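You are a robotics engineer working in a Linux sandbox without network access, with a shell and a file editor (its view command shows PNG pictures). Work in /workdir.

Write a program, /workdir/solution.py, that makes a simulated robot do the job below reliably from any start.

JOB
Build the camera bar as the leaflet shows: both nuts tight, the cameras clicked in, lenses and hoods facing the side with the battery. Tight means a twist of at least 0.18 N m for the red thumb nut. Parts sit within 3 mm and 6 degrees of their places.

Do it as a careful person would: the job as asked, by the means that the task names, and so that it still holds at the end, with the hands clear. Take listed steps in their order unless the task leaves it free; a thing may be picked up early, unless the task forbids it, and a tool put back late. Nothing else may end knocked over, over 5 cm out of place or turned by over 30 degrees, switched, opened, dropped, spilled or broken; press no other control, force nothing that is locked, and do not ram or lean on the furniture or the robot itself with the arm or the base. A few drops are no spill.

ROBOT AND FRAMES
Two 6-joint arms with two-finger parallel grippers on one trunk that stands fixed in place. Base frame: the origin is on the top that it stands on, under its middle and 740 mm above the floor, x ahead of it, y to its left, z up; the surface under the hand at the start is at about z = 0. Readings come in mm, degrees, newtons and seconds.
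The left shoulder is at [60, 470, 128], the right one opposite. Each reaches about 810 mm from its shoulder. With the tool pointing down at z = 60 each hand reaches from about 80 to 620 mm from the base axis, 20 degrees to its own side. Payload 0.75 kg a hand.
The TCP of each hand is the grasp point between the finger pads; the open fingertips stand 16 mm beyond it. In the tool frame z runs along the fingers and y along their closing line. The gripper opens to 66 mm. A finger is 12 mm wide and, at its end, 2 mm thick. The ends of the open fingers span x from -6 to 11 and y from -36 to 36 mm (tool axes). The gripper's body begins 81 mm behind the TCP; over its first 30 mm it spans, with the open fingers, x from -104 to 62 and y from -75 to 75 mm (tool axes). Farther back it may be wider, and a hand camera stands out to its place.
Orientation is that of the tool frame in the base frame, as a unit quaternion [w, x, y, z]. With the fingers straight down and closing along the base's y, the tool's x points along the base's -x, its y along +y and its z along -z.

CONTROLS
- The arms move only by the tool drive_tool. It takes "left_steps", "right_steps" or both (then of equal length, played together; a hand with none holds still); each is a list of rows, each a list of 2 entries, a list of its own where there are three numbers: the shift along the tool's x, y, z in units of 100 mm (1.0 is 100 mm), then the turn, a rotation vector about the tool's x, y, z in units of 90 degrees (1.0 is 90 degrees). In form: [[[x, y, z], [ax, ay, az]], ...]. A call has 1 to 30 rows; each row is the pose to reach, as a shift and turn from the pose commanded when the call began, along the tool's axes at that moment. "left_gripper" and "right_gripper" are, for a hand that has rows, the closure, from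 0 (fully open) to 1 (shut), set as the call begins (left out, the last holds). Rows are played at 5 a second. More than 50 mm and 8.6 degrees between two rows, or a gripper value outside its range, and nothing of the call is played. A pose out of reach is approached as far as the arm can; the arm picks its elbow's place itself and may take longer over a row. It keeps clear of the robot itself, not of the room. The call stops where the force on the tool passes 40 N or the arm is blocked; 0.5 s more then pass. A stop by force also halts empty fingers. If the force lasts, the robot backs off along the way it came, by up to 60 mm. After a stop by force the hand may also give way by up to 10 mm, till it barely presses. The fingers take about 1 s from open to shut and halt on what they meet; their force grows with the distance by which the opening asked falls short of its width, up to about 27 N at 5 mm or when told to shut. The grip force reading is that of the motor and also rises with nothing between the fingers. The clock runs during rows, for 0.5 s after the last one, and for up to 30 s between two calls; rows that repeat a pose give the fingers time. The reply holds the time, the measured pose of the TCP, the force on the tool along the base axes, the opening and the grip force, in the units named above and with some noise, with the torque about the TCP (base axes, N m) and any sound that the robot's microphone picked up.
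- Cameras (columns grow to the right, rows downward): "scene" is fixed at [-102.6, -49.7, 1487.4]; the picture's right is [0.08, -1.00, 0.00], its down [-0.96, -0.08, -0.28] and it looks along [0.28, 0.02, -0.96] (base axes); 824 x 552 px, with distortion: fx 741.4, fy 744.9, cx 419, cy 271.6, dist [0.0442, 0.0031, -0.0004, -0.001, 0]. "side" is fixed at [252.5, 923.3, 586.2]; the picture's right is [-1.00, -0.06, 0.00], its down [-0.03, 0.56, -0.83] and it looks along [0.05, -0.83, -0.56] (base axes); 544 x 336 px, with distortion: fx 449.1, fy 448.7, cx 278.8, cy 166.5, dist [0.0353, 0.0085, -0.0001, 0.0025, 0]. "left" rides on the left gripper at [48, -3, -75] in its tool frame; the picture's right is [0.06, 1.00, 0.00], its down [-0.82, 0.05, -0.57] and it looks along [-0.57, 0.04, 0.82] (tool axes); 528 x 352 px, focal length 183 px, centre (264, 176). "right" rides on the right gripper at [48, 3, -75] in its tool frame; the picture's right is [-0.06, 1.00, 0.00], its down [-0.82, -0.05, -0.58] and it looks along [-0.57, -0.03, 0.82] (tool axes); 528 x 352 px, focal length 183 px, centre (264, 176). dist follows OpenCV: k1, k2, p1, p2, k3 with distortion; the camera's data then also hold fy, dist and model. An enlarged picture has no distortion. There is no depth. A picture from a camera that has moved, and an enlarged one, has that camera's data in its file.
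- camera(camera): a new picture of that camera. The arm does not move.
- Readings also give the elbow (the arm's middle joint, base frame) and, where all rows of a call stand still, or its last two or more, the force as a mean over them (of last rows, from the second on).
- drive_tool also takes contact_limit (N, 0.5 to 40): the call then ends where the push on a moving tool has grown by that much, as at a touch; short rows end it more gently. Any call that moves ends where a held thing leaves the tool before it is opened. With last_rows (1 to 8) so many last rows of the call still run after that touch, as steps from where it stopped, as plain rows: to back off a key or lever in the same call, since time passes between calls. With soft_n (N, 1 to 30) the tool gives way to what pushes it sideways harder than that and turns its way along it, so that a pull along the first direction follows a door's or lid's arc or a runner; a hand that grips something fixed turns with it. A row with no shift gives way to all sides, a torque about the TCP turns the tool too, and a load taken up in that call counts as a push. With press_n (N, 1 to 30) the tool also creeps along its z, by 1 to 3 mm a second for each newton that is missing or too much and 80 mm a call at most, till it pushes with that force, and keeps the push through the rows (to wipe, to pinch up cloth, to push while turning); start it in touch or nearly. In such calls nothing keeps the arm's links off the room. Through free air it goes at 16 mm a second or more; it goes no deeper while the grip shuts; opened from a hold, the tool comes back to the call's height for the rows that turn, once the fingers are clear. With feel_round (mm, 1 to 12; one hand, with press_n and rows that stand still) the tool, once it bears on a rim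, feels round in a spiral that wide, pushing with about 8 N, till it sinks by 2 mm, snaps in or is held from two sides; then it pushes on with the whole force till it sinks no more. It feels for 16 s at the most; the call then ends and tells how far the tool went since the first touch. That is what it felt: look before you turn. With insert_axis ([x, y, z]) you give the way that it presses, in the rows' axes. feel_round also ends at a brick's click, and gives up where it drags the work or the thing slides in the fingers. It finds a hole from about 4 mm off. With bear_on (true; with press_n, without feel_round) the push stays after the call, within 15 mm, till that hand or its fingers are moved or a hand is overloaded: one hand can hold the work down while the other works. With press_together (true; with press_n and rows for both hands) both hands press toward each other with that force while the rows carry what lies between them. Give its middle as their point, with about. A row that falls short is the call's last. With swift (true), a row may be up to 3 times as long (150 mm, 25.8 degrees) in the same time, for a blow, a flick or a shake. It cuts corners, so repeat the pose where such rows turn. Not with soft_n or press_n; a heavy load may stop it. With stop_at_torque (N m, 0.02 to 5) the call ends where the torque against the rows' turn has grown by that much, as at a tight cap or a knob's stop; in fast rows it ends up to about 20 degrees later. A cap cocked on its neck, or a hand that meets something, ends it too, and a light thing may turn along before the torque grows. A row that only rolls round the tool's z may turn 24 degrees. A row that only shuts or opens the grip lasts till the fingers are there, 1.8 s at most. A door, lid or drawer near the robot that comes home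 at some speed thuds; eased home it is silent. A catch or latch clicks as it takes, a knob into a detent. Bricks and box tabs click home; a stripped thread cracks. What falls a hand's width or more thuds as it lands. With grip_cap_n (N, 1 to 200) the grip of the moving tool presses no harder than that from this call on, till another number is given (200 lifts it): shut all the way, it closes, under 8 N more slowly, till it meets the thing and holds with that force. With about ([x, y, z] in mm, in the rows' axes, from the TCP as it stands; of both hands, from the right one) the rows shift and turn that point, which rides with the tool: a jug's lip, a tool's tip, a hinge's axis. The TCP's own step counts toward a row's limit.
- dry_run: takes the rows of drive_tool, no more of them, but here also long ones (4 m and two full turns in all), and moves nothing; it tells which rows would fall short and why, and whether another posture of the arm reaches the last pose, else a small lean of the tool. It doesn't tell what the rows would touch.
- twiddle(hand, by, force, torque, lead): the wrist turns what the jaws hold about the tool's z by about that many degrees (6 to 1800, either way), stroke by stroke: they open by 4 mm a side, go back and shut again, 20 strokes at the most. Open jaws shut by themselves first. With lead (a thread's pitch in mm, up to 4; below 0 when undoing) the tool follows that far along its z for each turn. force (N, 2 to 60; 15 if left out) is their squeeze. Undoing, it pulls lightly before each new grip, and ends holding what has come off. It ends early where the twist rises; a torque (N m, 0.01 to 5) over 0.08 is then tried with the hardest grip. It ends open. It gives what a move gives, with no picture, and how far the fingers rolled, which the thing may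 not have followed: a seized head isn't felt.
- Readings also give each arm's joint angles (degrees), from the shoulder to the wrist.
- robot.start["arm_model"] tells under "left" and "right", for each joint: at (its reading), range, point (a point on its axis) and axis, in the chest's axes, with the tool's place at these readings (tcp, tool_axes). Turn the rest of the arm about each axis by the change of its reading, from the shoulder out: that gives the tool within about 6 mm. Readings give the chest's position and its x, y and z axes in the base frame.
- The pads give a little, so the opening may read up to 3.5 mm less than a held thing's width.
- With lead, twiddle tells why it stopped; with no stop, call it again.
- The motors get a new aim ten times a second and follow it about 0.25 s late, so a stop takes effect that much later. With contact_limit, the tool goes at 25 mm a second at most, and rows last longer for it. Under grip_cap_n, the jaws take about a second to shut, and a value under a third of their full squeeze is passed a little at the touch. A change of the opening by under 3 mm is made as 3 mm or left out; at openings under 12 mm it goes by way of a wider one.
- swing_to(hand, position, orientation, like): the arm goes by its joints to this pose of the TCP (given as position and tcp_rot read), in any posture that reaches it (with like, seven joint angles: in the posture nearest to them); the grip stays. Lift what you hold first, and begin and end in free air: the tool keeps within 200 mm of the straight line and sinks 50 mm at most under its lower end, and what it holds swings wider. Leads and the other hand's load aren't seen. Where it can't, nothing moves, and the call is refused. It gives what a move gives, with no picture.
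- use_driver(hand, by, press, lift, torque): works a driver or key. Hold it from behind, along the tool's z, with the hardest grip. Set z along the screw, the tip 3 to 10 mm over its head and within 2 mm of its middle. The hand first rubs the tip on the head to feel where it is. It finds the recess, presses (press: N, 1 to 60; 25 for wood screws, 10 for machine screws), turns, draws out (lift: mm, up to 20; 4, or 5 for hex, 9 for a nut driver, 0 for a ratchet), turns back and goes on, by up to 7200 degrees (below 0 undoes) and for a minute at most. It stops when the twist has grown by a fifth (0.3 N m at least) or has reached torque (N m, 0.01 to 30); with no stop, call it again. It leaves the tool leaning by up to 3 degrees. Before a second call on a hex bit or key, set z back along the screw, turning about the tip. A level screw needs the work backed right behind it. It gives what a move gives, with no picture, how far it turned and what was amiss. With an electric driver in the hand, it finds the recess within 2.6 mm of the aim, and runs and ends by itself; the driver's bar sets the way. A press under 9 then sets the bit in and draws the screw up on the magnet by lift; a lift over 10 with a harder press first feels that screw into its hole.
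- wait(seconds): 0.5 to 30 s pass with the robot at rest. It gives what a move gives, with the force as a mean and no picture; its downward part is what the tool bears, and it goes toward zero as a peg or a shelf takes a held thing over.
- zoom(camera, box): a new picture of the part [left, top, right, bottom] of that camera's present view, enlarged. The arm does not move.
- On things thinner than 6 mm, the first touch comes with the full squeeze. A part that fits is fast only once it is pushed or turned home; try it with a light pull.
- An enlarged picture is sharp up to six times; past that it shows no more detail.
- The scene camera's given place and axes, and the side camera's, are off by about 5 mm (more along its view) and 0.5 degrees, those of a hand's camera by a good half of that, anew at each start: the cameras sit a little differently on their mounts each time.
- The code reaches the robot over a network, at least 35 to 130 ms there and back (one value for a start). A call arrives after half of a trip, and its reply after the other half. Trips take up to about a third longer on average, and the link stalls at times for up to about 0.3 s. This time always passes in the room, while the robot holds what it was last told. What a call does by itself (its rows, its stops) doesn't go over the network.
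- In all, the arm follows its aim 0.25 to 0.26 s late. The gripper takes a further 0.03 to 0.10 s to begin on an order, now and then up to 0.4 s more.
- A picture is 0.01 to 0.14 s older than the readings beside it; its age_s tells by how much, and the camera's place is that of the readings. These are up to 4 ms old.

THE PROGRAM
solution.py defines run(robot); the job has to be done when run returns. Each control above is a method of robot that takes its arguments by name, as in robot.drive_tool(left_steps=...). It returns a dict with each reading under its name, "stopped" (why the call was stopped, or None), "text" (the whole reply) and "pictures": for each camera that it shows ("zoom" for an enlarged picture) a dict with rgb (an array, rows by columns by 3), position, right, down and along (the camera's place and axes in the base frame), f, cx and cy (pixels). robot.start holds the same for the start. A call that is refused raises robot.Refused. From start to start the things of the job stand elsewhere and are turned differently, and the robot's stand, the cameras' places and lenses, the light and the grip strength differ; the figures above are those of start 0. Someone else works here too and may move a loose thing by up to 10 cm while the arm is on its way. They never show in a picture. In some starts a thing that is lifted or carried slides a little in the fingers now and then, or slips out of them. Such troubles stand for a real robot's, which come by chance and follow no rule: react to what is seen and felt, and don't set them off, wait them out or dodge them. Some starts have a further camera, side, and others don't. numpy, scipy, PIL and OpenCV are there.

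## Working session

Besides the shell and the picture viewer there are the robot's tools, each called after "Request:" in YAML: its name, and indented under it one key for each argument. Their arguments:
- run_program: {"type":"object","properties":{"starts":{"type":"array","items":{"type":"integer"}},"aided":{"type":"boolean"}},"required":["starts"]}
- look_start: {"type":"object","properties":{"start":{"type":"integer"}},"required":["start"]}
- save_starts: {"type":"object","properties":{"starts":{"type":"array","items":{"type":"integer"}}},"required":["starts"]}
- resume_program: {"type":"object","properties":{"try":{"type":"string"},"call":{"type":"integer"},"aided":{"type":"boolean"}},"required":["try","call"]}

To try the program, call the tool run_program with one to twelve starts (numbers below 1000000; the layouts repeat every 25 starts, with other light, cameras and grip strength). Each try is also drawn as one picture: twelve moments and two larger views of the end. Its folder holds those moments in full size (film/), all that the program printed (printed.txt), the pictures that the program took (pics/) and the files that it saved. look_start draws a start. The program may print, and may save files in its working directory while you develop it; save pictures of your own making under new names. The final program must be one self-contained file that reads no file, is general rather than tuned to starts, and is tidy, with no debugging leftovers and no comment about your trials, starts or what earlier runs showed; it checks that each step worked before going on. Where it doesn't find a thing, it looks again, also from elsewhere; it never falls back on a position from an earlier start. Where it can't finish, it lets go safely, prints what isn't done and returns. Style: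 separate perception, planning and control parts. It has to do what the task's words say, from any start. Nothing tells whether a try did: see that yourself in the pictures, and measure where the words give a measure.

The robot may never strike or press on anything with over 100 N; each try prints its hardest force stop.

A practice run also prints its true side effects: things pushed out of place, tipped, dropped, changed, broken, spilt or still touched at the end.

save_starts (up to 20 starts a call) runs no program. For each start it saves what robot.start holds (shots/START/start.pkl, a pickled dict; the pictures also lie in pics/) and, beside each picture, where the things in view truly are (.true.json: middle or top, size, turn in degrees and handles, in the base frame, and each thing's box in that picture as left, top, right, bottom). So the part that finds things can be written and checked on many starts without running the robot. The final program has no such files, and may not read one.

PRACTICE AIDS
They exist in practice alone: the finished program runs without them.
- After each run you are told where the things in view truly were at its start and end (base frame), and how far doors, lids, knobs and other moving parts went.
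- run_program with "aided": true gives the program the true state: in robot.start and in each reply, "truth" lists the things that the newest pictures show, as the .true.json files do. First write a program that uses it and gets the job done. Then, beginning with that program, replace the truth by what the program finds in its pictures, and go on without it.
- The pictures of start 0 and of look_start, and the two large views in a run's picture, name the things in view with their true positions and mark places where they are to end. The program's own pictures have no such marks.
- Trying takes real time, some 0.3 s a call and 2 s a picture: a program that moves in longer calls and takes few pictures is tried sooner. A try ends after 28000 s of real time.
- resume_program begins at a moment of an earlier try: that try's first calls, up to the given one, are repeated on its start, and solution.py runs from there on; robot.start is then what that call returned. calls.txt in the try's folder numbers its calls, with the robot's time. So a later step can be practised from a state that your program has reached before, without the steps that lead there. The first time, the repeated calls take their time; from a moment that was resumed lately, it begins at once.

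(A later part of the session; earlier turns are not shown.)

```bash
cd /workdir; ls runs/013_start3 runs/013_start3/dbg runs/013_start3/state; cat dev/s2.py; grep -v -E 'neighbour|found|spots|travel|settle' runs/013_start3/log.txt | tail -40; wc -l src/*.py
```

```text
runs/013_start3:
calls.txt
dbg
film
film.png
lags.txt
log.txt
pics
printed.txt
replies.txt
solution.py
state

runs/013_start3/dbg:
0194_see.jpg
0197_see.jpg
0202_held.jpg
0206_held.jpg
0212_see.jpg
0216_see.jpg
0219_see.jpg
0224_held.jpg
0227_aim.jpg
0233_a.jpg
0235_b.jpg
0237_c.jpg
0241_d.jpg
0243_e.jpg

runs/013_start3/state:
225.pkl
def script(job,extra):
    step=[s for s in job.world.steps if s.thing is None][0]
    arm,end=job.handler.fetch(step); job.handler.carry(arm,end,step.depth+10); checkpoint('over',(arm,step))
    F=job.fitter; tool=F.line_up(arm,step,step.depth+3.5); eyes=job.scout.eyes
    def st(tag): log(tag,twist_between(tool,arm.pose),arm.force,arm.value('ft_torque'),arm.value('width'),extra_text(arm.link.reading))
    def pic(tag): keep_picture(eyes.close(arm.hand,apply(tool,[(0,0,0),(0,0,40)])),[],tag)
    st('above'); pic('a')
    arm.line(shift(z=step.depth-3)@tool,pace=3); st('on'); pic('b')
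    arm.press(8,feel_round=3); st('felt'); pic('c')
    for k in range(3):
        arm.play([arm.aim@turn(2,a) for a in range(10,51,10)],press_n=8); st('turned'); 
    pic('d')
    arm.grip(34); st('open'); pic('e')
 189   plan nut [208.14 451.22 7.5] left cost 3.7 relay tilt 14/14 end [210 40 0] w 25.5
 189   plan nut [349.93 213.49 11.5] left cost 3.0 relay tilt 0/0 end [210 40 0] w 25.5
 194   inspect nut 0.56 51.66 [0.49 -0.57 0.62 0.08 -0.01 -1.72]
 194    red 0.98
 194   plan nut [350.41 212.92 12.12] left cost 3.2 relay tilt 0/0 end [210 40 0] w 25.5
 197   inspect nut 0.63 52.15 [0.25 -0.32 1.14 0.1 -0.11 -2.18]
 197    red 1.00
 199   grip 23.00 25.50 [-0.5 0.51 -0.21 0.08 0.03 -0.01]
 202   held 0.65 51.52 [0.36 -0.25 -1.63 -0 -1.02 -0.27]
 202    red 1.00
 206   held 0.69 50.13 [0.51 0.13 -0.09 0.13 1.71 -0.45]
 206    red 1.00
 212   inspect nut 0.64 51.57 [0.26 0.57 1.68 -0.06 0.02 2.44]
 212    red 0.99
 212   plan nut [210.71 40.24 9.18] right cost 0.0 last tilt 0/0 end [373 -103 126] w 25.5
 216   inspect nut 0.62 52.33 [-0.14 -0.74 1.39 -0.14 -0.17 1.18]
 216    red 0.99
 216   plan nut [210.55 39.51 8.89] right cost 0.1 last tilt 0/0 end [373 -103 126] w 25.5
 219   inspect nut 0.65 52.14 [-0.24 0.18 1.72 0.04 -0.14 -1.23]
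 219    red 0.99
 221   grip 24.60 25.50 [0.85 -0.62 0.5 0.23 0.2 -0.32]
 224   held 0.71 48.21 [0.6 0.36 0.08 0.07 0.28 -0.4]
 224    red 1.00
 225 == checkpoint over sim 438 s, real 371 s, cpu 23 s
 227   held 0.74 47.42 [-0.16 0.02 0.44 -0.44 -0.15 -0.27]
 227    red 0.99
 227   build 0.83 238.08 [0.01 0.1 0.18 0.09 0.09 0.02]
 227   carrier 0.00 0.00 [0 0 0 0 0 0]
 227   line up 0.58 0.49
 232 above [0.16 0.51 15.54 -0.03 0.19 0.01] [1.5 2.5 2.4] [-0.12, 0.14, 0.03] 24.60 time: 445.1
 234 on [0.1 0.11 15.18 0.4 -0.41 0.01] [6 8 5.1] [-0.11, 0.19, 0.0] 24.60 time: 448.2
 236 felt [0.15 0.38 15.12 1.91 -2.04 0.37] [-2.2 -4.3 8.4] [-0.03, 0.13, -0.03] 24.60 time: 465.8 | the right tool went since the first touch: [-0.3, 0.3, 0.1]
 238 turned [1.5 0.83 15.09 3.03 -1.85 -50.15] [-0.4 -3 11.4] [0.09, 0.08, 0.0] 24.60 time: 467.6
 239 turned [1.82 -0.1 15.07 3.49 -1.27 -99.62] [2 -1.9 16.7] [-0.13, 0.22, 0.11] 24.60 time: 469.2
 240 turned [1.57 -0.34 15.1 3.54 -0.18 -149.84] [-1.7 -2.5 13.4] [-0.25, 0.2, 0.05] 24.60 time: 470.8
 242 open [1.32 1.14 6.44 2.54 -0.37 -150.14] [2.2 1.5 3.1] [-0.19, 0.08, 0.01] 33.80 time: 472.6
   362 src/a_geometry.py
   208 src/b_parts.py
   289 src/c_vision.py
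    74 src/d_calibration.py
   163 src/e_survey.py
   109 src/f_world.py
   270 src/g_planner.py
    32 src/h_vantage.py
   172 src/k_arm.py
   116 src/l_eyes.py
   223 src/m_scout.py
   194 src/n_skills.py
    39 src/z_job.py
  2251 total
```

```bash
cd /workdir; cat src/a_geometry.py src/b_parts.py
```

```text
"""Builds the camera bar with two arms.

Lengths are in mm, angles in degrees unless a name says otherwise, poses are 4 x 4 matrices.
The file has five parts: geometry, perception, planning, control and the job itself.
"""
import copy
import itertools

import cv2
import numpy as np
from scipy.sparse.csgraph import dijkstra
from scipy.spatial import ConvexHull
from scipy.spatial.transform import Rotation

HANDS = ("left", "right")
X, Y, Z = np.eye(3)


class Failure(Exception):
    """A step that cannot be done."""


class Mishap(Exception):
    """Something that did not go as planned, and that a fresh look and another try may mend."""


# ======================================================================================
# GEOMETRY: poses
# ======================================================================================

def unit(v):
    v = np.asarray(v, float)
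    return v / np.maximum(np.linalg.norm(v, axis=-1, keepdims=True), 1e-12)


def shift(x=0.0, y=0.0, z=0.0):
    pose = np.eye(4)
    pose[:3, 3] = x, y, z
    return pose


def turn(axis, degrees):
    """A turn about the x (0), y (1) or z (2) axis."""
    c, s = np.cos(np.radians(degrees)), np.sin(np.radians(degrees))
    i, j = (axis + 1) % 3, (axis + 2) % 3
    pose = np.eye(4)
    pose[i, i], pose[i, j], pose[j, i], pose[j, j] = c, -s, s, c
    return pose


def frame(rotation, position):
    pose = np.zeros(np.shape(rotation)[:-2] + (4, 4))
    pose[..., :3, :3], pose[..., :3, 3], pose[..., 3, 3] = rotation, position, 1.0
    return pose


def inverse(pose):
    back = np.swapaxes(pose[..., :3, :3], -1, -2)
    return frame(back, -(back @ pose[..., :3, 3:])[..., 0])


def apply(pose, points):
    return np.asarray(points, float) @ pose[:3, :3].T + pose[:3, 3]


def rotation_vector(matrix):
    return np.degrees(Rotation.from_matrix(matrix[:3, :3]).as_rotvec())


def nudged(pose, twist):
    """The pose shifted by twist[:3] and turned about its origin by twist[3:], in its parent's axes."""
    spin = cv2.Rodrigues(np.radians(np.asarray(twist[3:], float)))[0]
    return frame(spin @ pose[:3, :3], pose[:3, 3] + twist[:3])


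def twist_between(a, b):
    """The twist for which nudged(a, twist) is b."""
    return np.r_[b[:3, 3] - a[:3, 3], rotation_vector(b[:3, :3] @ a[:3, :3].T)]


def gap_between(a, b):
    """Distance and angle between two poses."""
    twist = twist_between(a, b)
    return np.linalg.norm(twist[:3]), np.linalg.norm(twist[3:])


def doubt_in(pose, spreads):
    """The covariance of a twist with these spreads along and about the pose's own axes."""
    axes = np.kron(np.eye(2), pose[:3, :3])
    return axes @ np.diag(np.square(spreads)) @ axes.T


def yaw_of(pose):
    return np.degrees(np.arctan2(pose[1, 0], pose[0, 0]))


def tilt_between(a, b):
    """The angle between two directions."""
    return np.degrees(np.arccos(np.clip(unit(a) @ unit(b), -1.0, 1.0)))


# ======================================================================================
# GEOMETRY: shapes
# ======================================================================================

class Shape:
    """A rigid thing: convex solids, which hide and obstruct, and the edges that a picture shows.

    An edge runs from a to b between the faces with the outward normals n1 and n2. A rounded edge
    is given by the axis of its rounding and the radius; one without normals is a rod.
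    """

    def __init__(self):
        self.solids, self.corners, self._edges, self._table = [], [], [], None

    def solid(self, points):
        points = np.asarray(points, float)
        planes = ConvexHull(points).equations
        self.solids.append(planes[np.unique(planes.round(4), axis=0, return_index=True)[1]])
        self.corners.append(points)
        return self

    def edge(self, a, b, n1, n2, radius=0.0, weight=1.0):
        self._edges.append(np.r_[a, b, n1, n2, radius, weight])
        return self

    def block(self, low, high):
        return self.solid(list(itertools.product(*zip(low, high))))

    def outline(self, low, high, radius=0.0, corner=0.0, inward=False, top=1.0, sides=1.0, bottom=0.5):
        """The edges of a box, or of a box-shaped hole; corner is the radius of its upright edges."""
        low, high = np.array(low, float), np.array(high, float)
        sign = -1.0 if inward else 1.0
        corner = max(corner, radius)
        for axis in range(3):
            i, j = [k for k in range(3) if k != axis]
            for si, sj in itertools.product((-1, 1), repeat=2):
                weight = sides if axis == 2 else top if sj > 0 else bottom
                if not weight:
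                    continue
                rounding = corner if axis == 2 else radius
                a, b = low.copy(), high.copy()
                a[axis] += radius if axis == 2 else corner
                b[axis] -= radius if axis == 2 else corner
                a[i] = b[i] = (high[i] if si > 0 else low[i]) - sign * si * rounding
                a[j] = b[j] = (high[j] if sj > 0 else low[j]) - (sign if axis == 2 else 1) * sj * rounding
                n2 = np.eye(3)[j] * (sign * sj if axis == 2 else 1 if inward else sj)
                self.edge(a, b, np.eye(3)[i] * sign * si, n2, rounding, weight)
        return self

    def box(self, low, high, radius=0.0, corner=0.0, **weights):
        inset = 0.3 * np.array([max(corner, radius), max(corner, radius), radius])
        self.block(np.add(low, inset), np.subtract(high, inset))
        return self.outline(low, high, radius, corner, **weights)

    def fence(self, middle, inner, outer, z0, z1, radius=0.0, corner=0.0, bottom=0.5):
        """Four walls round an opening; inner and outer are their half sizes."""
        (x, y), (a, b), (c, d) = middle, inner, outer
        c0, d0 = c - 0.3 * corner, d - 0.3 * corner
        for s in (-1, 1):
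            self.block((x + s * a, y - d0, z0), (x + s * c0, y + d0, z1))
            self.block((x - c0, y + s * b, z0), (x + c0, y + s * d0, z1))
        self.outline((x - c, y - d, z0), (x + c, y + d, z1), radius, corner, bottom=bottom)
        return self.outline((x - a, y - b, z0), (x + a, y + b, z1), inward=True, sides=0, bottom=0.5)

    def ring(self, middle, radius, normal=Z, inward=False, weight=1.0, count=12):
        normal = np.asarray(normal, float)
        u = unit(np.cross(normal, X if abs(normal[0]) < 0.9 else Y))
        v = np.cross(normal, u)
        half = radius * np.pi / count * 0.8
        for angle in np.arange(count) * 2 * np.pi / count:
            out = np.cos(angle) * u + np.sin(angle) * v
            along, point = np.cross(normal, out) * half, middle + radius * out
            self.edge(point - along, point + along, -out if inward else out, normal, 0.0, weight)
        return self

    def rod(self, x, y, radius, z0, z1, weight=1.0):
        angles = np.arange(8) * np.pi / 4
        self.solid([(x + 0.97 * radius * np.cos(a), y + 0.97 * radius * np.sin(a), z)
                    for a in angles for z in (z0, z1)])
        return self.edge((x, y, z0), (x, y, z1), (0, 0, 0), (0, 0, 0), radius, weight)

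    def add(self, other, pose):
        """Takes in another shape at a pose."""
        self.solids += [planes @ inverse(pose) for planes in other.solids]
        self.corners += [apply(pose, points) for points in other.corners]
        for row in other.edges:
            self.edge(*apply(pose, row[:6].reshape(2, 3)), *row[6:12].reshape(2, 3) @ pose[:3, :3].T, *row[12:])
        return self

    @property
    def edges(self):
        if self._table is None:
            self._table = np.array(self._edges).reshape(-1, 14)
        return self._table

    @property
    def points(self):
        return np.vstack(self.corners)

    def hides(self, eye, points):
        """Which of the points cannot be seen from the eye; both are in the shape's frame."""
        hidden = np.zeros(len(points), bool)
        rays = points - eye
        for planes in self.solids:
            start = planes[:, :3] @ eye + planes[:, 3]
            slope = rays @ planes[:, :3].T
            slope[np.abs(slope) < 1e-9] = 1e-9
            reach = -start / slope
            enter = np.where(slope < 0, reach, 0.0).max(axis=1)
            leave = np.where(slope > 0, reach, 1.0).min(axis=1)
            hidden |= np.maximum(enter, 0.0) < np.minimum(leave, 1.0)
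        return hidden


class Boxes:
    """Oriented boxes that stand for a body in tests for collisions; the poses may have leading axes."""

    def __init__(self, poses, halves):
        self.poses, self.halves = poses, halves

    @classmethod
    def between(cls, *spans, margin=0.0):
        """Boxes from (low corner, high corner) pairs, grown by the margin."""
        spans = np.array(spans, float)
        return cls(np.array([shift(*middle) for middle in spans.mean(axis=1)]),
                   np.abs(spans[:, 1] - spans[:, 0]) / 2 + margin)

    @classmethod
    def join(cls, *groups):
        return cls(np.concatenate([g.poses for g in groups], axis=-3), np.concatenate([g.halves for g in groups]))

    def at(self, pose):
        return Boxes(pose[..., None, :, :] @ self.poses, self.halves)

    def __getitem__(self, which):
        return Boxes(self.poses[which], self.halves[which])

    def grown(self, margin):
        return Boxes(self.poses, self.halves + margin)

    def shape(self):
        shape, signs = Shape(), np.array(list(itertools.product((-1, 1), repeat=3)))
        for pose, half in zip(self.poses, self.halves):
            shape.solid(apply(pose, signs * half))
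        return shape

    def clearance(self, fixed, enough=30.0):
        """For each placing of these boxes, a lower bound of their distance from the fixed ones, up to enough."""
        poses = self.poses.reshape((-1,) + self.poses.shape[-3:])
        result = np.full(len(poses), enough)
        reach = np.einsum("nkij,kj->nki", np.abs(poses[..., :3, :3]), self.halves) + enough
        low, high = poses[..., :3, 3] - reach, poses[..., :3, 3] + reach
        for pose, half in zip(fixed.poses, fixed.halves):
            extent = np.abs(pose[:3, :3]) @ half
            n, k = np.nonzero(((low < pose[:3, 3] + extent) & (high > pose[:3, 3] - extent)).all(axis=-1))
            if len(n):
                np.minimum.at(result, n, self._apart(inverse(pose) @ poses[n, k], half, self.halves[k]))
        return result.reshape(self.poses.shape[:-3])

    @staticmethod
    def _apart(poses, a, b):
        """The widest gap along any separating axis between an unturned box a and boxes b at the poses."""
        r, t = poses[:, :3, :3], poses[:, :3, 3]
        size = np.abs(r)
        faces = np.maximum(np.abs(t) - a - np.einsum("nij,nj->ni", size, b),
                           np.abs(np.einsum("nij,ni->nj", r, t)) - b - a @ size)
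        i, j = [1, 2, 0], [2, 0, 1]
        edges = (np.abs(t[:, j, None] * r[:, i] - t[:, i, None] * r[:, j])
                 - a[i, None] * size[:, j] - a[j, None] * size[:, i]
                 - b[:, None, i] * size[:, :, j] - b[:, None, j] * size[:, :, i])
        edges = np.where(size < 0.999, edges / np.sqrt(np.maximum(1 - r ** 2, 1e-6)), -np.inf)
        return np.maximum(faces.max(axis=1), edges.max(axis=(1, 2)))


# ======================================================================================
# GEOMETRY: the arms
# ======================================================================================

class Kinematics:
    """One arm: waist, shoulder, elbow, forearm roll, wrist pitch and tool roll."""

    UPPER_ARM, FOREARM, HAND = np.array([59.55, 0.0, 300.0]), 300.0, 199.7
    LINK_TO_TOOL = np.array([[0.0, 0.0, 1.0], [0.0, 1.0, 0.0], [-1.0, 0.0, 0.0]])
    LOW = np.array([-150.0, -60.0, 22.0, -110.0, 8.0, -166.0])
    HIGH = np.array([150.0, 66.0, 160.0, 110.0, 119.0, 166.0])
    UPPER_BOXES = Boxes.between(((-35, -58, 70), (35, 58, 260)), ((-35, -58, 260), (90, 58, 335)))
    FORE_BOXES = Boxes.between(((-35, -58, -35), (110, 58, 35)), ((110, -42, -42), (335, 42, 42)))
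    BASE_BOXES = Boxes.join(*(Boxes.between(((-104, -43, 0), (104, 43, 24)), ((-66, -28, 0), (66, 28, 165)))
                              .at(turn(2, angle)) for angle in (0, 45, 90, 135)))

    def __init__(self, hand, start):
        model = start["arm_model"][hand]
        self.hand = hand
        self.shoulder = shift(*np.array(start["chest position"]).round() + model["point"][1])
        sense = np.sign(model["axis"][0][2])
        self.senses = np.array([sense, 1, 1, sense, 1, sense])

    def joints(self, reading):
        """The joint angles that agree best with the rounded readings of the joints and of the tool's pose."""
        rounded = np.array(reading[self.hand + "_joint angles"])[[0, 1, 3, 4, 5, 6]] * self.senses
        spin = Rotation.from_quat(np.roll(reading[self.hand + "_tcp_rot"], -1)).as_matrix()
        miss = twist_between(self.forward(rounded), frame(spin, reading[self.hand + "_position"]))
        jacobian, noise = self.jacobian(rounded), np.diag([0.09] * 3 + [0.04] * 3) / 0.03
        return rounded + jacobian.T @ np.linalg.solve(jacobian @ jacobian.T + noise ** 2, miss)

    def jacobian(self, q):
        """The tool's twist for a degree of each joint."""
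        here = self.forward(q)
        return np.array([twist_between(here, moved) for moved in self.forward(q + 0.01 * np.eye(6))]).T / 0.01

    @staticmethod
    def _spin(axis, degrees):
        c, s = np.cos(np.radians(degrees)), np.sin(np.radians(degrees))
        i, j = (axis + 1) % 3, (axis + 2) % 3
        matrix = np.zeros(np.shape(degrees) + (3, 3))
        matrix[..., axis, axis] = 1
        matrix[..., i, i], matrix[..., i, j], matrix[..., j, i], matrix[..., j, j] = c, -s, s, c
        return matrix

    def links(self, q):
        """The poses of the upper arm, the forearm and the tool, for any array of joint angles."""
        q = np.asarray(q, float)
        upper = self.shoulder[:3, :3] @ self._spin(2, q[..., 0]) @ self._spin(1, q[..., 1])
        fore = upper @ self._spin(1, q[..., 2] - 90)
        tool = fore @ self._spin(0, q[..., 3]) @ self._spin(1, q[..., 4]) @ self._spin(0, q[..., 5]) @ self.LINK_TO_TOOL
        elbow = self.shoulder[:3, 3] + upper @ self.UPPER_ARM
        tcp = elbow + fore[..., 0] * self.FOREARM + tool[..., 2] * self.HAND
        return frame(upper, self.shoulder[:3, 3]), frame(fore, elbow), frame(tool, tcp)

    def forward(self, q):
        return self.links(q)[2]

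    def body(self, q, in_hand):
        """The boxes of the arm, with those that ride on the tool."""
        upper, fore, tool = self.links(q)
        return Boxes.join(self.UPPER_BOXES.at(upper), self.FORE_BOXES.at(fore), in_hand.at(tool))

    def base(self):
        return self.BASE_BOXES.at(shift(*self.shoulder[:2, 3]))

    def solve(self, tool):
        """The joint angles for any array of tool poses; a pose beyond reach gives a stretched elbow."""
        tool = inverse(self.shoulder) @ tool
        wrist = tool[..., :3, 3] - tool[..., :3, 2] * self.HAND
        upper, fore = np.linalg.norm(self.UPPER_ARM), self.FOREARM
        crook = np.degrees(np.arctan2(self.UPPER_ARM[0], self.UPPER_ARM[2]))
        span = np.clip(np.linalg.norm(wrist, axis=-1), 20.0, upper + fore - 1e-6)
        rise = np.degrees(np.arctan2(wrist[..., 2], np.hypot(wrist[..., 0], wrist[..., 1])))
        waist = np.degrees(np.arctan2(wrist[..., 1], wrist[..., 0]))
        shoulder = 90 - rise - crook - np.degrees(np.arccos((upper ** 2 + span ** 2 - fore ** 2) / (2 * upper * span)))
        elbow = 180 + crook - np.degrees(np.arccos((upper ** 2 + fore ** 2 - span ** 2) / (2 * upper * fore)))
        forearm = self._spin(2, waist) @ self._spin(1, shoulder + elbow - 90)
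        m = np.swapaxes(forearm, -1, -2) @ tool[..., :3, :3] @ self.LINK_TO_TOOL.T
        hand = np.degrees([np.arctan2(m[..., 1, 0], -m[..., 2, 0]), np.arccos(np.clip(m[..., 0, 0], -1, 1)),
                           np.arctan2(m[..., 0, 1], m[..., 0, 2])])
        return np.stack([waist, shoulder, elbow, *hand], axis=-1)

    def room(self, q):
        """How many degrees the tightest joint has left; below zero where the pose is not to be used."""
        return np.minimum(q - self.LOW, self.HIGH - q).min(axis=-1)


# ======================================================================================
# GEOMETRY: the parts, with z up as they are built in, x along the rail and -y to the front
# ======================================================================================

def foot_shape():
    shape = Shape().box((-125, -66, 0), (125, 66, 14), radius=1.6, corner=8.4)
    for x in STUD_X:
        shape.fence((x, RAIL_Y), (10.6, 10.6), (15.3, 15.3), 14, 40, 0.5, 1.7)
    shape.fence((-60, -30), (50.9, 14.9), (53.55, 17.55), 14, 28, 0.1, 1.0)
    return shape.fence((60, -28), (45.9, 25.9), (48.55, 28.55), 14, 24, 0.1, 1.0)


def upright_shape():
    shape = Shape().box((-10, -10, 0), (10, 10, 100), radius=0.3)
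    return shape.rod(0, 0, 2.95, 100, 125.3).ring(np.array([0, 0, 126.0]), 2.3, count=8)


def rail_shape():
    shape = Shape().box((-134, -18, 0), (134, 18, 12), corner=4)
    for x in PEG_X:
        shape.box((x - 6.9, -6.9, 12), (x + 6.9, 6.9, 21), radius=0.3)
    for x in STUD_X:
        shape.ring(np.array([x, 0, 12.0]), 3.4, inward=True, count=8).ring(np.array([x, 0, 0.0]), 3.4, -Z, True, count=8)
    return shape


def nut_shape():
    shape = Shape().rod(0, 0, 12.8, 6, 14).rod(0, 0, 7.5, 0, 6, weight=0.5)
    shape.ring(np.array([0, 0, 15.0]), 11.9, weight=0.6).ring(np.array([0, 0, 6.0]), 12.7, -Z, weight=0.6)
    shape.ring(np.array([0, 0, 15.0]), 3.1, inward=True, count=8, weight=2).ring(np.zeros(3), 7.5, -Z, weight=0.5)
    return shape.ring(np.zeros(3), 3.1, -Z, True, count=8, weight=2)


def cradle_shape():
    shape = Shape().outline((-29.4, -17.4, 0), (29.4, 17.4, 20), radius=0.3, corner=2.2)
    for low, high in (((26.8, -16.8, 0), (28.8, 16.8, 20)), ((-28.8, 14.75, 0), (28.8, 16.8, 20)),
                      ((7.45, -16.8, 0), (28.8, 16.8, 11)), ((-28.8, 7.45, 0), (28.8, 16.8, 11))):
        shape.block(low, high).block(np.multiply(low, (-1, -1, 1)), np.multiply(high, (-1, -1, 1)))
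    shape.outline((-26.8, -14.75, 11), (26.8, 14.75, 20), inward=True, sides=0)
    shape.outline((-7.45, -7.45, 0), (7.45, 7.45, 11), inward=True, sides=0, bottom=0)
    for side in (X, -X, Y, -Y):
        along = np.cross(Z, side)
        shape.edge(7.45 * (side - along), 7.45 * (side + along), -side, -Z)
    return shape


def camera_shape(lenses=True):
    shape = Shape().box((-26, -14, 0), (26, 14, 62), radius=4.5, bottom=1.0)
    for x, z, radius in LENSES if lenses else ():
        shape.ring(np.array([x, -14.3, z]), radius - 1.0, -Y, inward=True, weight=1.5)
    return shape


def hood_shape():
    a, b, wall, roof = 29.4, 24.75, 2.5, 24.8
    shape = Shape().box((-a, -b, roof), (a, b, 27), bottom=0, sides=0).block((-a, b - wall, 0), (a, b, roof))
    shape.edge((wall - a, -b, roof), (a - wall, -b, roof), -Y, -Z).edge((-a, b, 0), (a, b, 0), Y, -Z)
    shape.edge((wall - a, b - wall, 0), (a - wall, b - wall, 0), -Y, -Z)
    for side in (-1, 1):
        outer, inner = side * a, side * (a - wall)
        shape.block((outer, -b, 0), (inner, b, roof))
        shape.edge((outer, -b, 0), (outer, b, 0), side * X, -Z).edge((inner, -b, 0), (inner, b - wall, 0), -side * X, -Z)
        shape.edge((outer, -b, 0), (outer, -b, 27), side * X, -Y).edge((outer, b, 0), (outer, b, 27), side * X, Y)
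        shape.edge((inner, -b, 0), (inner, -b, roof), -side * X, -Y)
    return shape


def tray_shape():
    shape = Shape().block((-138, -143, 0), (138, 143, TRAY_FLOOR - 1))
    return shape.fence((0, 0), (136, 141), (140, 145), TRAY_FLOOR, 14, radius=1.5, corner=6)


def leaflet_shape():
    lean = shift(z=6) @ turn(1, 30.5)
    shape = Shape().solid(apply(lean, list(itertools.product((0, 3), (-210, 210), (0, 297)))))
    for a, b, out in (((0, -210, 0), (0, 210, 0), -Z), ((0, -210, 297), (0, 210, 297), Z),
                      ((0, -210, 0), (0, -210, 297), -Y), ((0, 210, 0), (0, 210, 297), Y)):
        shape.edge(apply(lean, a), apply(lean, b), -lean[:3, 0], lean[:3, :3] @ out)
    return shape.block((20, -210, 0), (190, 210, 4))


def leaflet_boxes():
    sheet = Boxes.between(((-2, -214, 0), (30, 214, 299))).at(shift(z=6) @ turn(1, 30.5))
    return Boxes.join(sheet, Boxes.between(((40, -214, 0), (195, 214, 60)), ((100, -150, 0), (195, 150, 170))))


def finger_shape(opening):
    """Both fingers in the tool's frame, a little larger than they are, for what they hide."""
    shape = Shape()
    outline = [(-6.5, 17.5, -1.2, 3.5), (10, 17.5, -1.2, 3.5), (-22, -25, 2, 23), (22, -25, 2, 23),
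               (-32, -50, 4, 29), (31, -48, 4, 29), (-24, -72, 4, 29), (24, -72, 4, 29)]
    for side in (-1, 1):
        shape.solid([(x, side * (opening / 2 + y), z) for x, z, *faces in outline for y in faces])
    return shape


def gripper_boxes(opening):
    """The fingers, the bar that carries them, the motor, the cameras and the wrist in the tool's frame."""
    fingers = [((x0, side * (opening / 2 + inner), z0), (x1, side * (opening / 2 + outer), z1)) for side in (-1, 1)
               for x0, x1, inner, outer, z0, z1 in (
                   (-6, 9.5, 0, 4.5, 11, 16), (-8, 11, 0.5, 7, 6, 11), (-10, 12, 1, 10, 0, 6), (-14, 15, 1.5, 15, -10, 0),
                   (-18, 18, 2.5, 20, -20, -10), (-24, 24, 3.5, 26.5, -35, -20), (-30, 30, 5, 27, -62, -35),
                   (-22, 21, 5, 27, -71, -62))]
    return Boxes.between(*fingers, ((-22, -76, -96), (20, 76, -71)), ((-40, -27, -133), (15, 27, -96)),
                         ((-113, -24, -141), (-38, 24, -94)), ((20, -10, -92), (63, 10, -70)),
                         ((-32, -32, -225), (32, 32, -133)))


RAIL_Y, STUD_X, PEG_X, TRAY_FLOOR = 36.0, (-56.0, 56.0), (-110.0, 0.0, 110.0), 4.0
LENSES = ((-7.0, 36.0, 10.0), (13.0, 44.0, 5.5), (13.0, 30.0, 5.5))
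HALF_TURN = [np.eye(4), turn(2, 180)]
QUARTER_TURNS = [turn(2, angle) for angle in (0, 90, 180, 270)]
LYING = {"up": np.eye(4), "front": turn(0, 90), "back": turn(0, -90), "over": turn(0, 180),
         "left": turn(1, -90), "right": turn(1, 90)}

# Redness, blueness, their spread, and by how much a thing of the colour is at least lighter than what is round it.
COLOURS = {"grey": (0.0, 0.0, 0.13, -9), "dark": (0.0, 0.02, 0.13, -9), "white": (0.0, 0.0, 0.11, 0.35),
           "metal": (0.0, 0.03, 0.11, 0.3), "cork": (0.1, -0.17, 0.13, -9), "orange": (0.52, -0.68, 0.24, -9),
           "red": (0.75, -0.1, 0.36, -9), "blue": (-0.52, 0.6, 0.36, -9), "green": (-0.48, -0.22, 0.27, -9)}


class Kind:
    """A kind of thing: its looks, the turns that leave it the same, how it can lie and the room it takes.

    rests names the ways to lie, the usual ones first; spans are its boxes' corners, if one box is too coarse.
    lookalikes are the turns that only its spots tell apart: (point, normal) pairs where it lacks its colour.
    """

    def __init__(self, name, shape, colour, count, symmetries, rests=("up",), spans=None, lookalikes=(), spots=(), usual=1):
        self.name, self.shape, self.colour, self.count, self.symmetries = name, shape, colour, count, symmetries
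        self.spots, self.usual = np.array(spots, float).reshape(-1, 2, 3), usual
        edges = shape.edges
        reach = edges[:, 12:13] * (1 - np.abs(unit(edges[:, 3:6] - edges[:, :3])))
        ends = np.vstack([edges[:, k:k + 3] + side * reach for k in (0, 3) for side in (-1, 1)] + [shape.points])
        self.low, self.high = ends.min(axis=0), ends.max(axis=0)
        self.middle, self.size = (self.low + self.high) / 2, self.high - self.low
        self.boxes = spans if isinstance(spans, Boxes) else Boxes.between(*(spans or [(self.low, self.high)]))
        self.rests = {name: shift(z=self.height(LYING[name]) / 2) @ LYING[name] @ shift(*-self.middle) for name in rests}
        self.lookalikes = [np.eye(4)] + [shift(*self.middle) @ turn(axis, 180) @ shift(*-self.middle) for axis in lookalikes]

    def height(self, pose):
        return np.abs(pose[2, :3]) @ self.size

    def resting(self, rest, x, y, z, yaw):
        """The pose of the thing lying on the level z with its middle over (x, y)."""
        return shift(x, y, z) @ turn(2, yaw) @ self.rests[rest]

    def levelled(self, pose, z):
        """The nearest pose at which the thing lies flat on the level z."""
        up = np.eye(3)[np.abs(pose[2, :3]).argmax()]
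        up = pose[:3, :3] @ up * np.sign(pose[2, :3] @ up)
        flat = frame(cv2.Rodrigues(unit(np.cross(up, Z)) * np.radians(tilt_between(up, Z)))[0] @ pose[:3, :3], 0.0)
        return shift(*apply(pose, self.middle)[:2], z + self.height(flat) / 2) @ flat @ shift(*-self.middle)

    def alike(self, pose, other):
        """Of the poses that look like this one, the nearest to the other."""
        return max((pose @ s for s in self.symmetries), key=lambda p: np.trace(p[:3, :3].T @ other[:3, :3]))


FOOT = Kind("foot", foot_shape(), "grey", 1, [np.eye(4)], spans=[
    ((-125, -66, 0), (125, 66, 14)), ((-113.6, -47.6, 14), (-6.4, -12.4, 28)), ((11.4, -56.6, 14), (108.6, 0.6, 24)),
    *(((x - 15.3, RAIL_Y - 15.3, 14), (x + 15.3, RAIL_Y + 15.3, 40)) for x in STUD_X)])
TRAY = Kind("tray", tray_shape(), "cork", 2, HALF_TURN, spans=[
    ((-140, -145, 0), (140, 145, TRAY_FLOOR)), *(((136 * s, -145, 0), (140 * s, 145, 15)) for s in (-1, 1)),
    *(((-140, 141 * s, 0), (140, 145 * s, 15)) for s in (-1, 1))])
LEAFLET = Kind("leaflet", leaflet_shape(), "paper", 1, [np.eye(4)], spans=leaflet_boxes())
HOLDER = Kind("holder", Shape().fence((0, 0), (11, 11), (15, 15), 0, 24), "cork", 2, QUARTER_TURNS)
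UPRIGHT = Kind("upright", upright_shape(), "metal", 2, QUARTER_TURNS, ["up", "front"],
               [((-10, -10, 0), (10, 10, 100)), ((-3, -3, 100), (3, 3, 126))])
RAIL = Kind("rail", rail_shape(), "dark", 1, HALF_TURN, ["up", "front", "over"],
            [((-134, -18, 0), (134, 18, 12)), *(((x - 7, -7, 12), (x + 7, 7, 21)) for x in PEG_X)])
NUT = Kind("nut", nut_shape(), "red", 2, [turn(2, angle) for angle in range(0, 360, 15)], ["up", "over", "front"],
           Boxes.join(*(Boxes.between(((-12.6, -5.3, 0), (12.6, 5.3, 15))).at(turn(2, a)) for a in (0, 45, 90, 135))))
CRADLE = Kind("cradle", cradle_shape(), "dark", 3, HALF_TURN, ["up", "over", "front", "left"])
CAMERA = Kind("camera", camera_shape(False), "white", 3, [np.eye(4)], ["front", "up", "left"], lookalikes=(0, 1, 2),
              spots=[((x, -14, z), -Y) for x, z, _ in LENSES], usual=3)
HOOD = Kind("hood", hood_shape(), "orange", 3, [np.eye(4)], ["up", "over", "back", "front", "left", "right"],
            lookalikes=(2,), spots=[((x, -24.75, 8), -Y) for x in (-12, 0, 12)])
BATTERY = Kind("battery", Shape().box((-50, -14, 0), (50, 14, 64), radius=4.8), "blue", 1, [np.eye(4)],
               ["up", "front", "back", "left"], lookalikes=(2,), spots=[((x, 14, 40), Y) for x in (-25, 0, 25)])
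RECORDER = Kind("recorder", Shape().box((-45, -25, 0), (45, 25, 28), radius=2.5), "green", 1, HALF_TURN,
                ["up", "front"])
PARTS = [RAIL, HOOD, BATTERY, RECORDER, NUT, CRADLE, CAMERA, UPRIGHT]


class Step:
    """One step of the leaflet: a kind of part, its place in the foot's frame and the steps whose parts carry it.

    depth is how far it goes down from where it first meets them, entry its pose in the place's frame when it is
    let go, back how far the open hand then draws back, and lean how far the hand may be from upright.
    """

    def __init__(self, kind, place, depth, carriers=(), entry=np.eye(4), back=34.0, lean=50.0):
        self.kind, self.place, self.depth, self.carriers = kind, place, depth, list(carriers)
        self.entry, self.back, self.lean, self.thing = entry, back, lean, None


def leaflet_steps():
    uprights = [Step(UPRIGHT, shift(x, RAIL_Y, 14), 26) for x in STUD_X]
    rail = Step(RAIL, shift(0, RAIL_Y, 114), 26, uprights)
    nuts = [Step(NUT, shift(x, RAIL_Y, 126), 14, [upright], lean=16) for x, upright in zip(STUD_X, uprights)]
    cradles = [Step(CRADLE, shift(x, RAIL_Y, 126), 9, [rail]) for x in PEG_X]
    cameras = [Step(CAMERA, cradle.place @ shift(z=11), 9, [cradle]) for cradle in cradles]
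    hoods = [Step(HOOD, camera.place @ shift(0, -7.6, 37.2), 25, [camera]) for camera in cameras]
    return [*uprights, rail, *nuts, *cradles, *cameras, *hoods,
            Step(RECORDER, shift(60, -28, 14), 10, entry=shift(0, -21.5, 0) @ turn(0, 19) @ shift(0, 25, 0)),
            Step(BATTERY, shift(-60, -30, 14), 14, back=24)]
```

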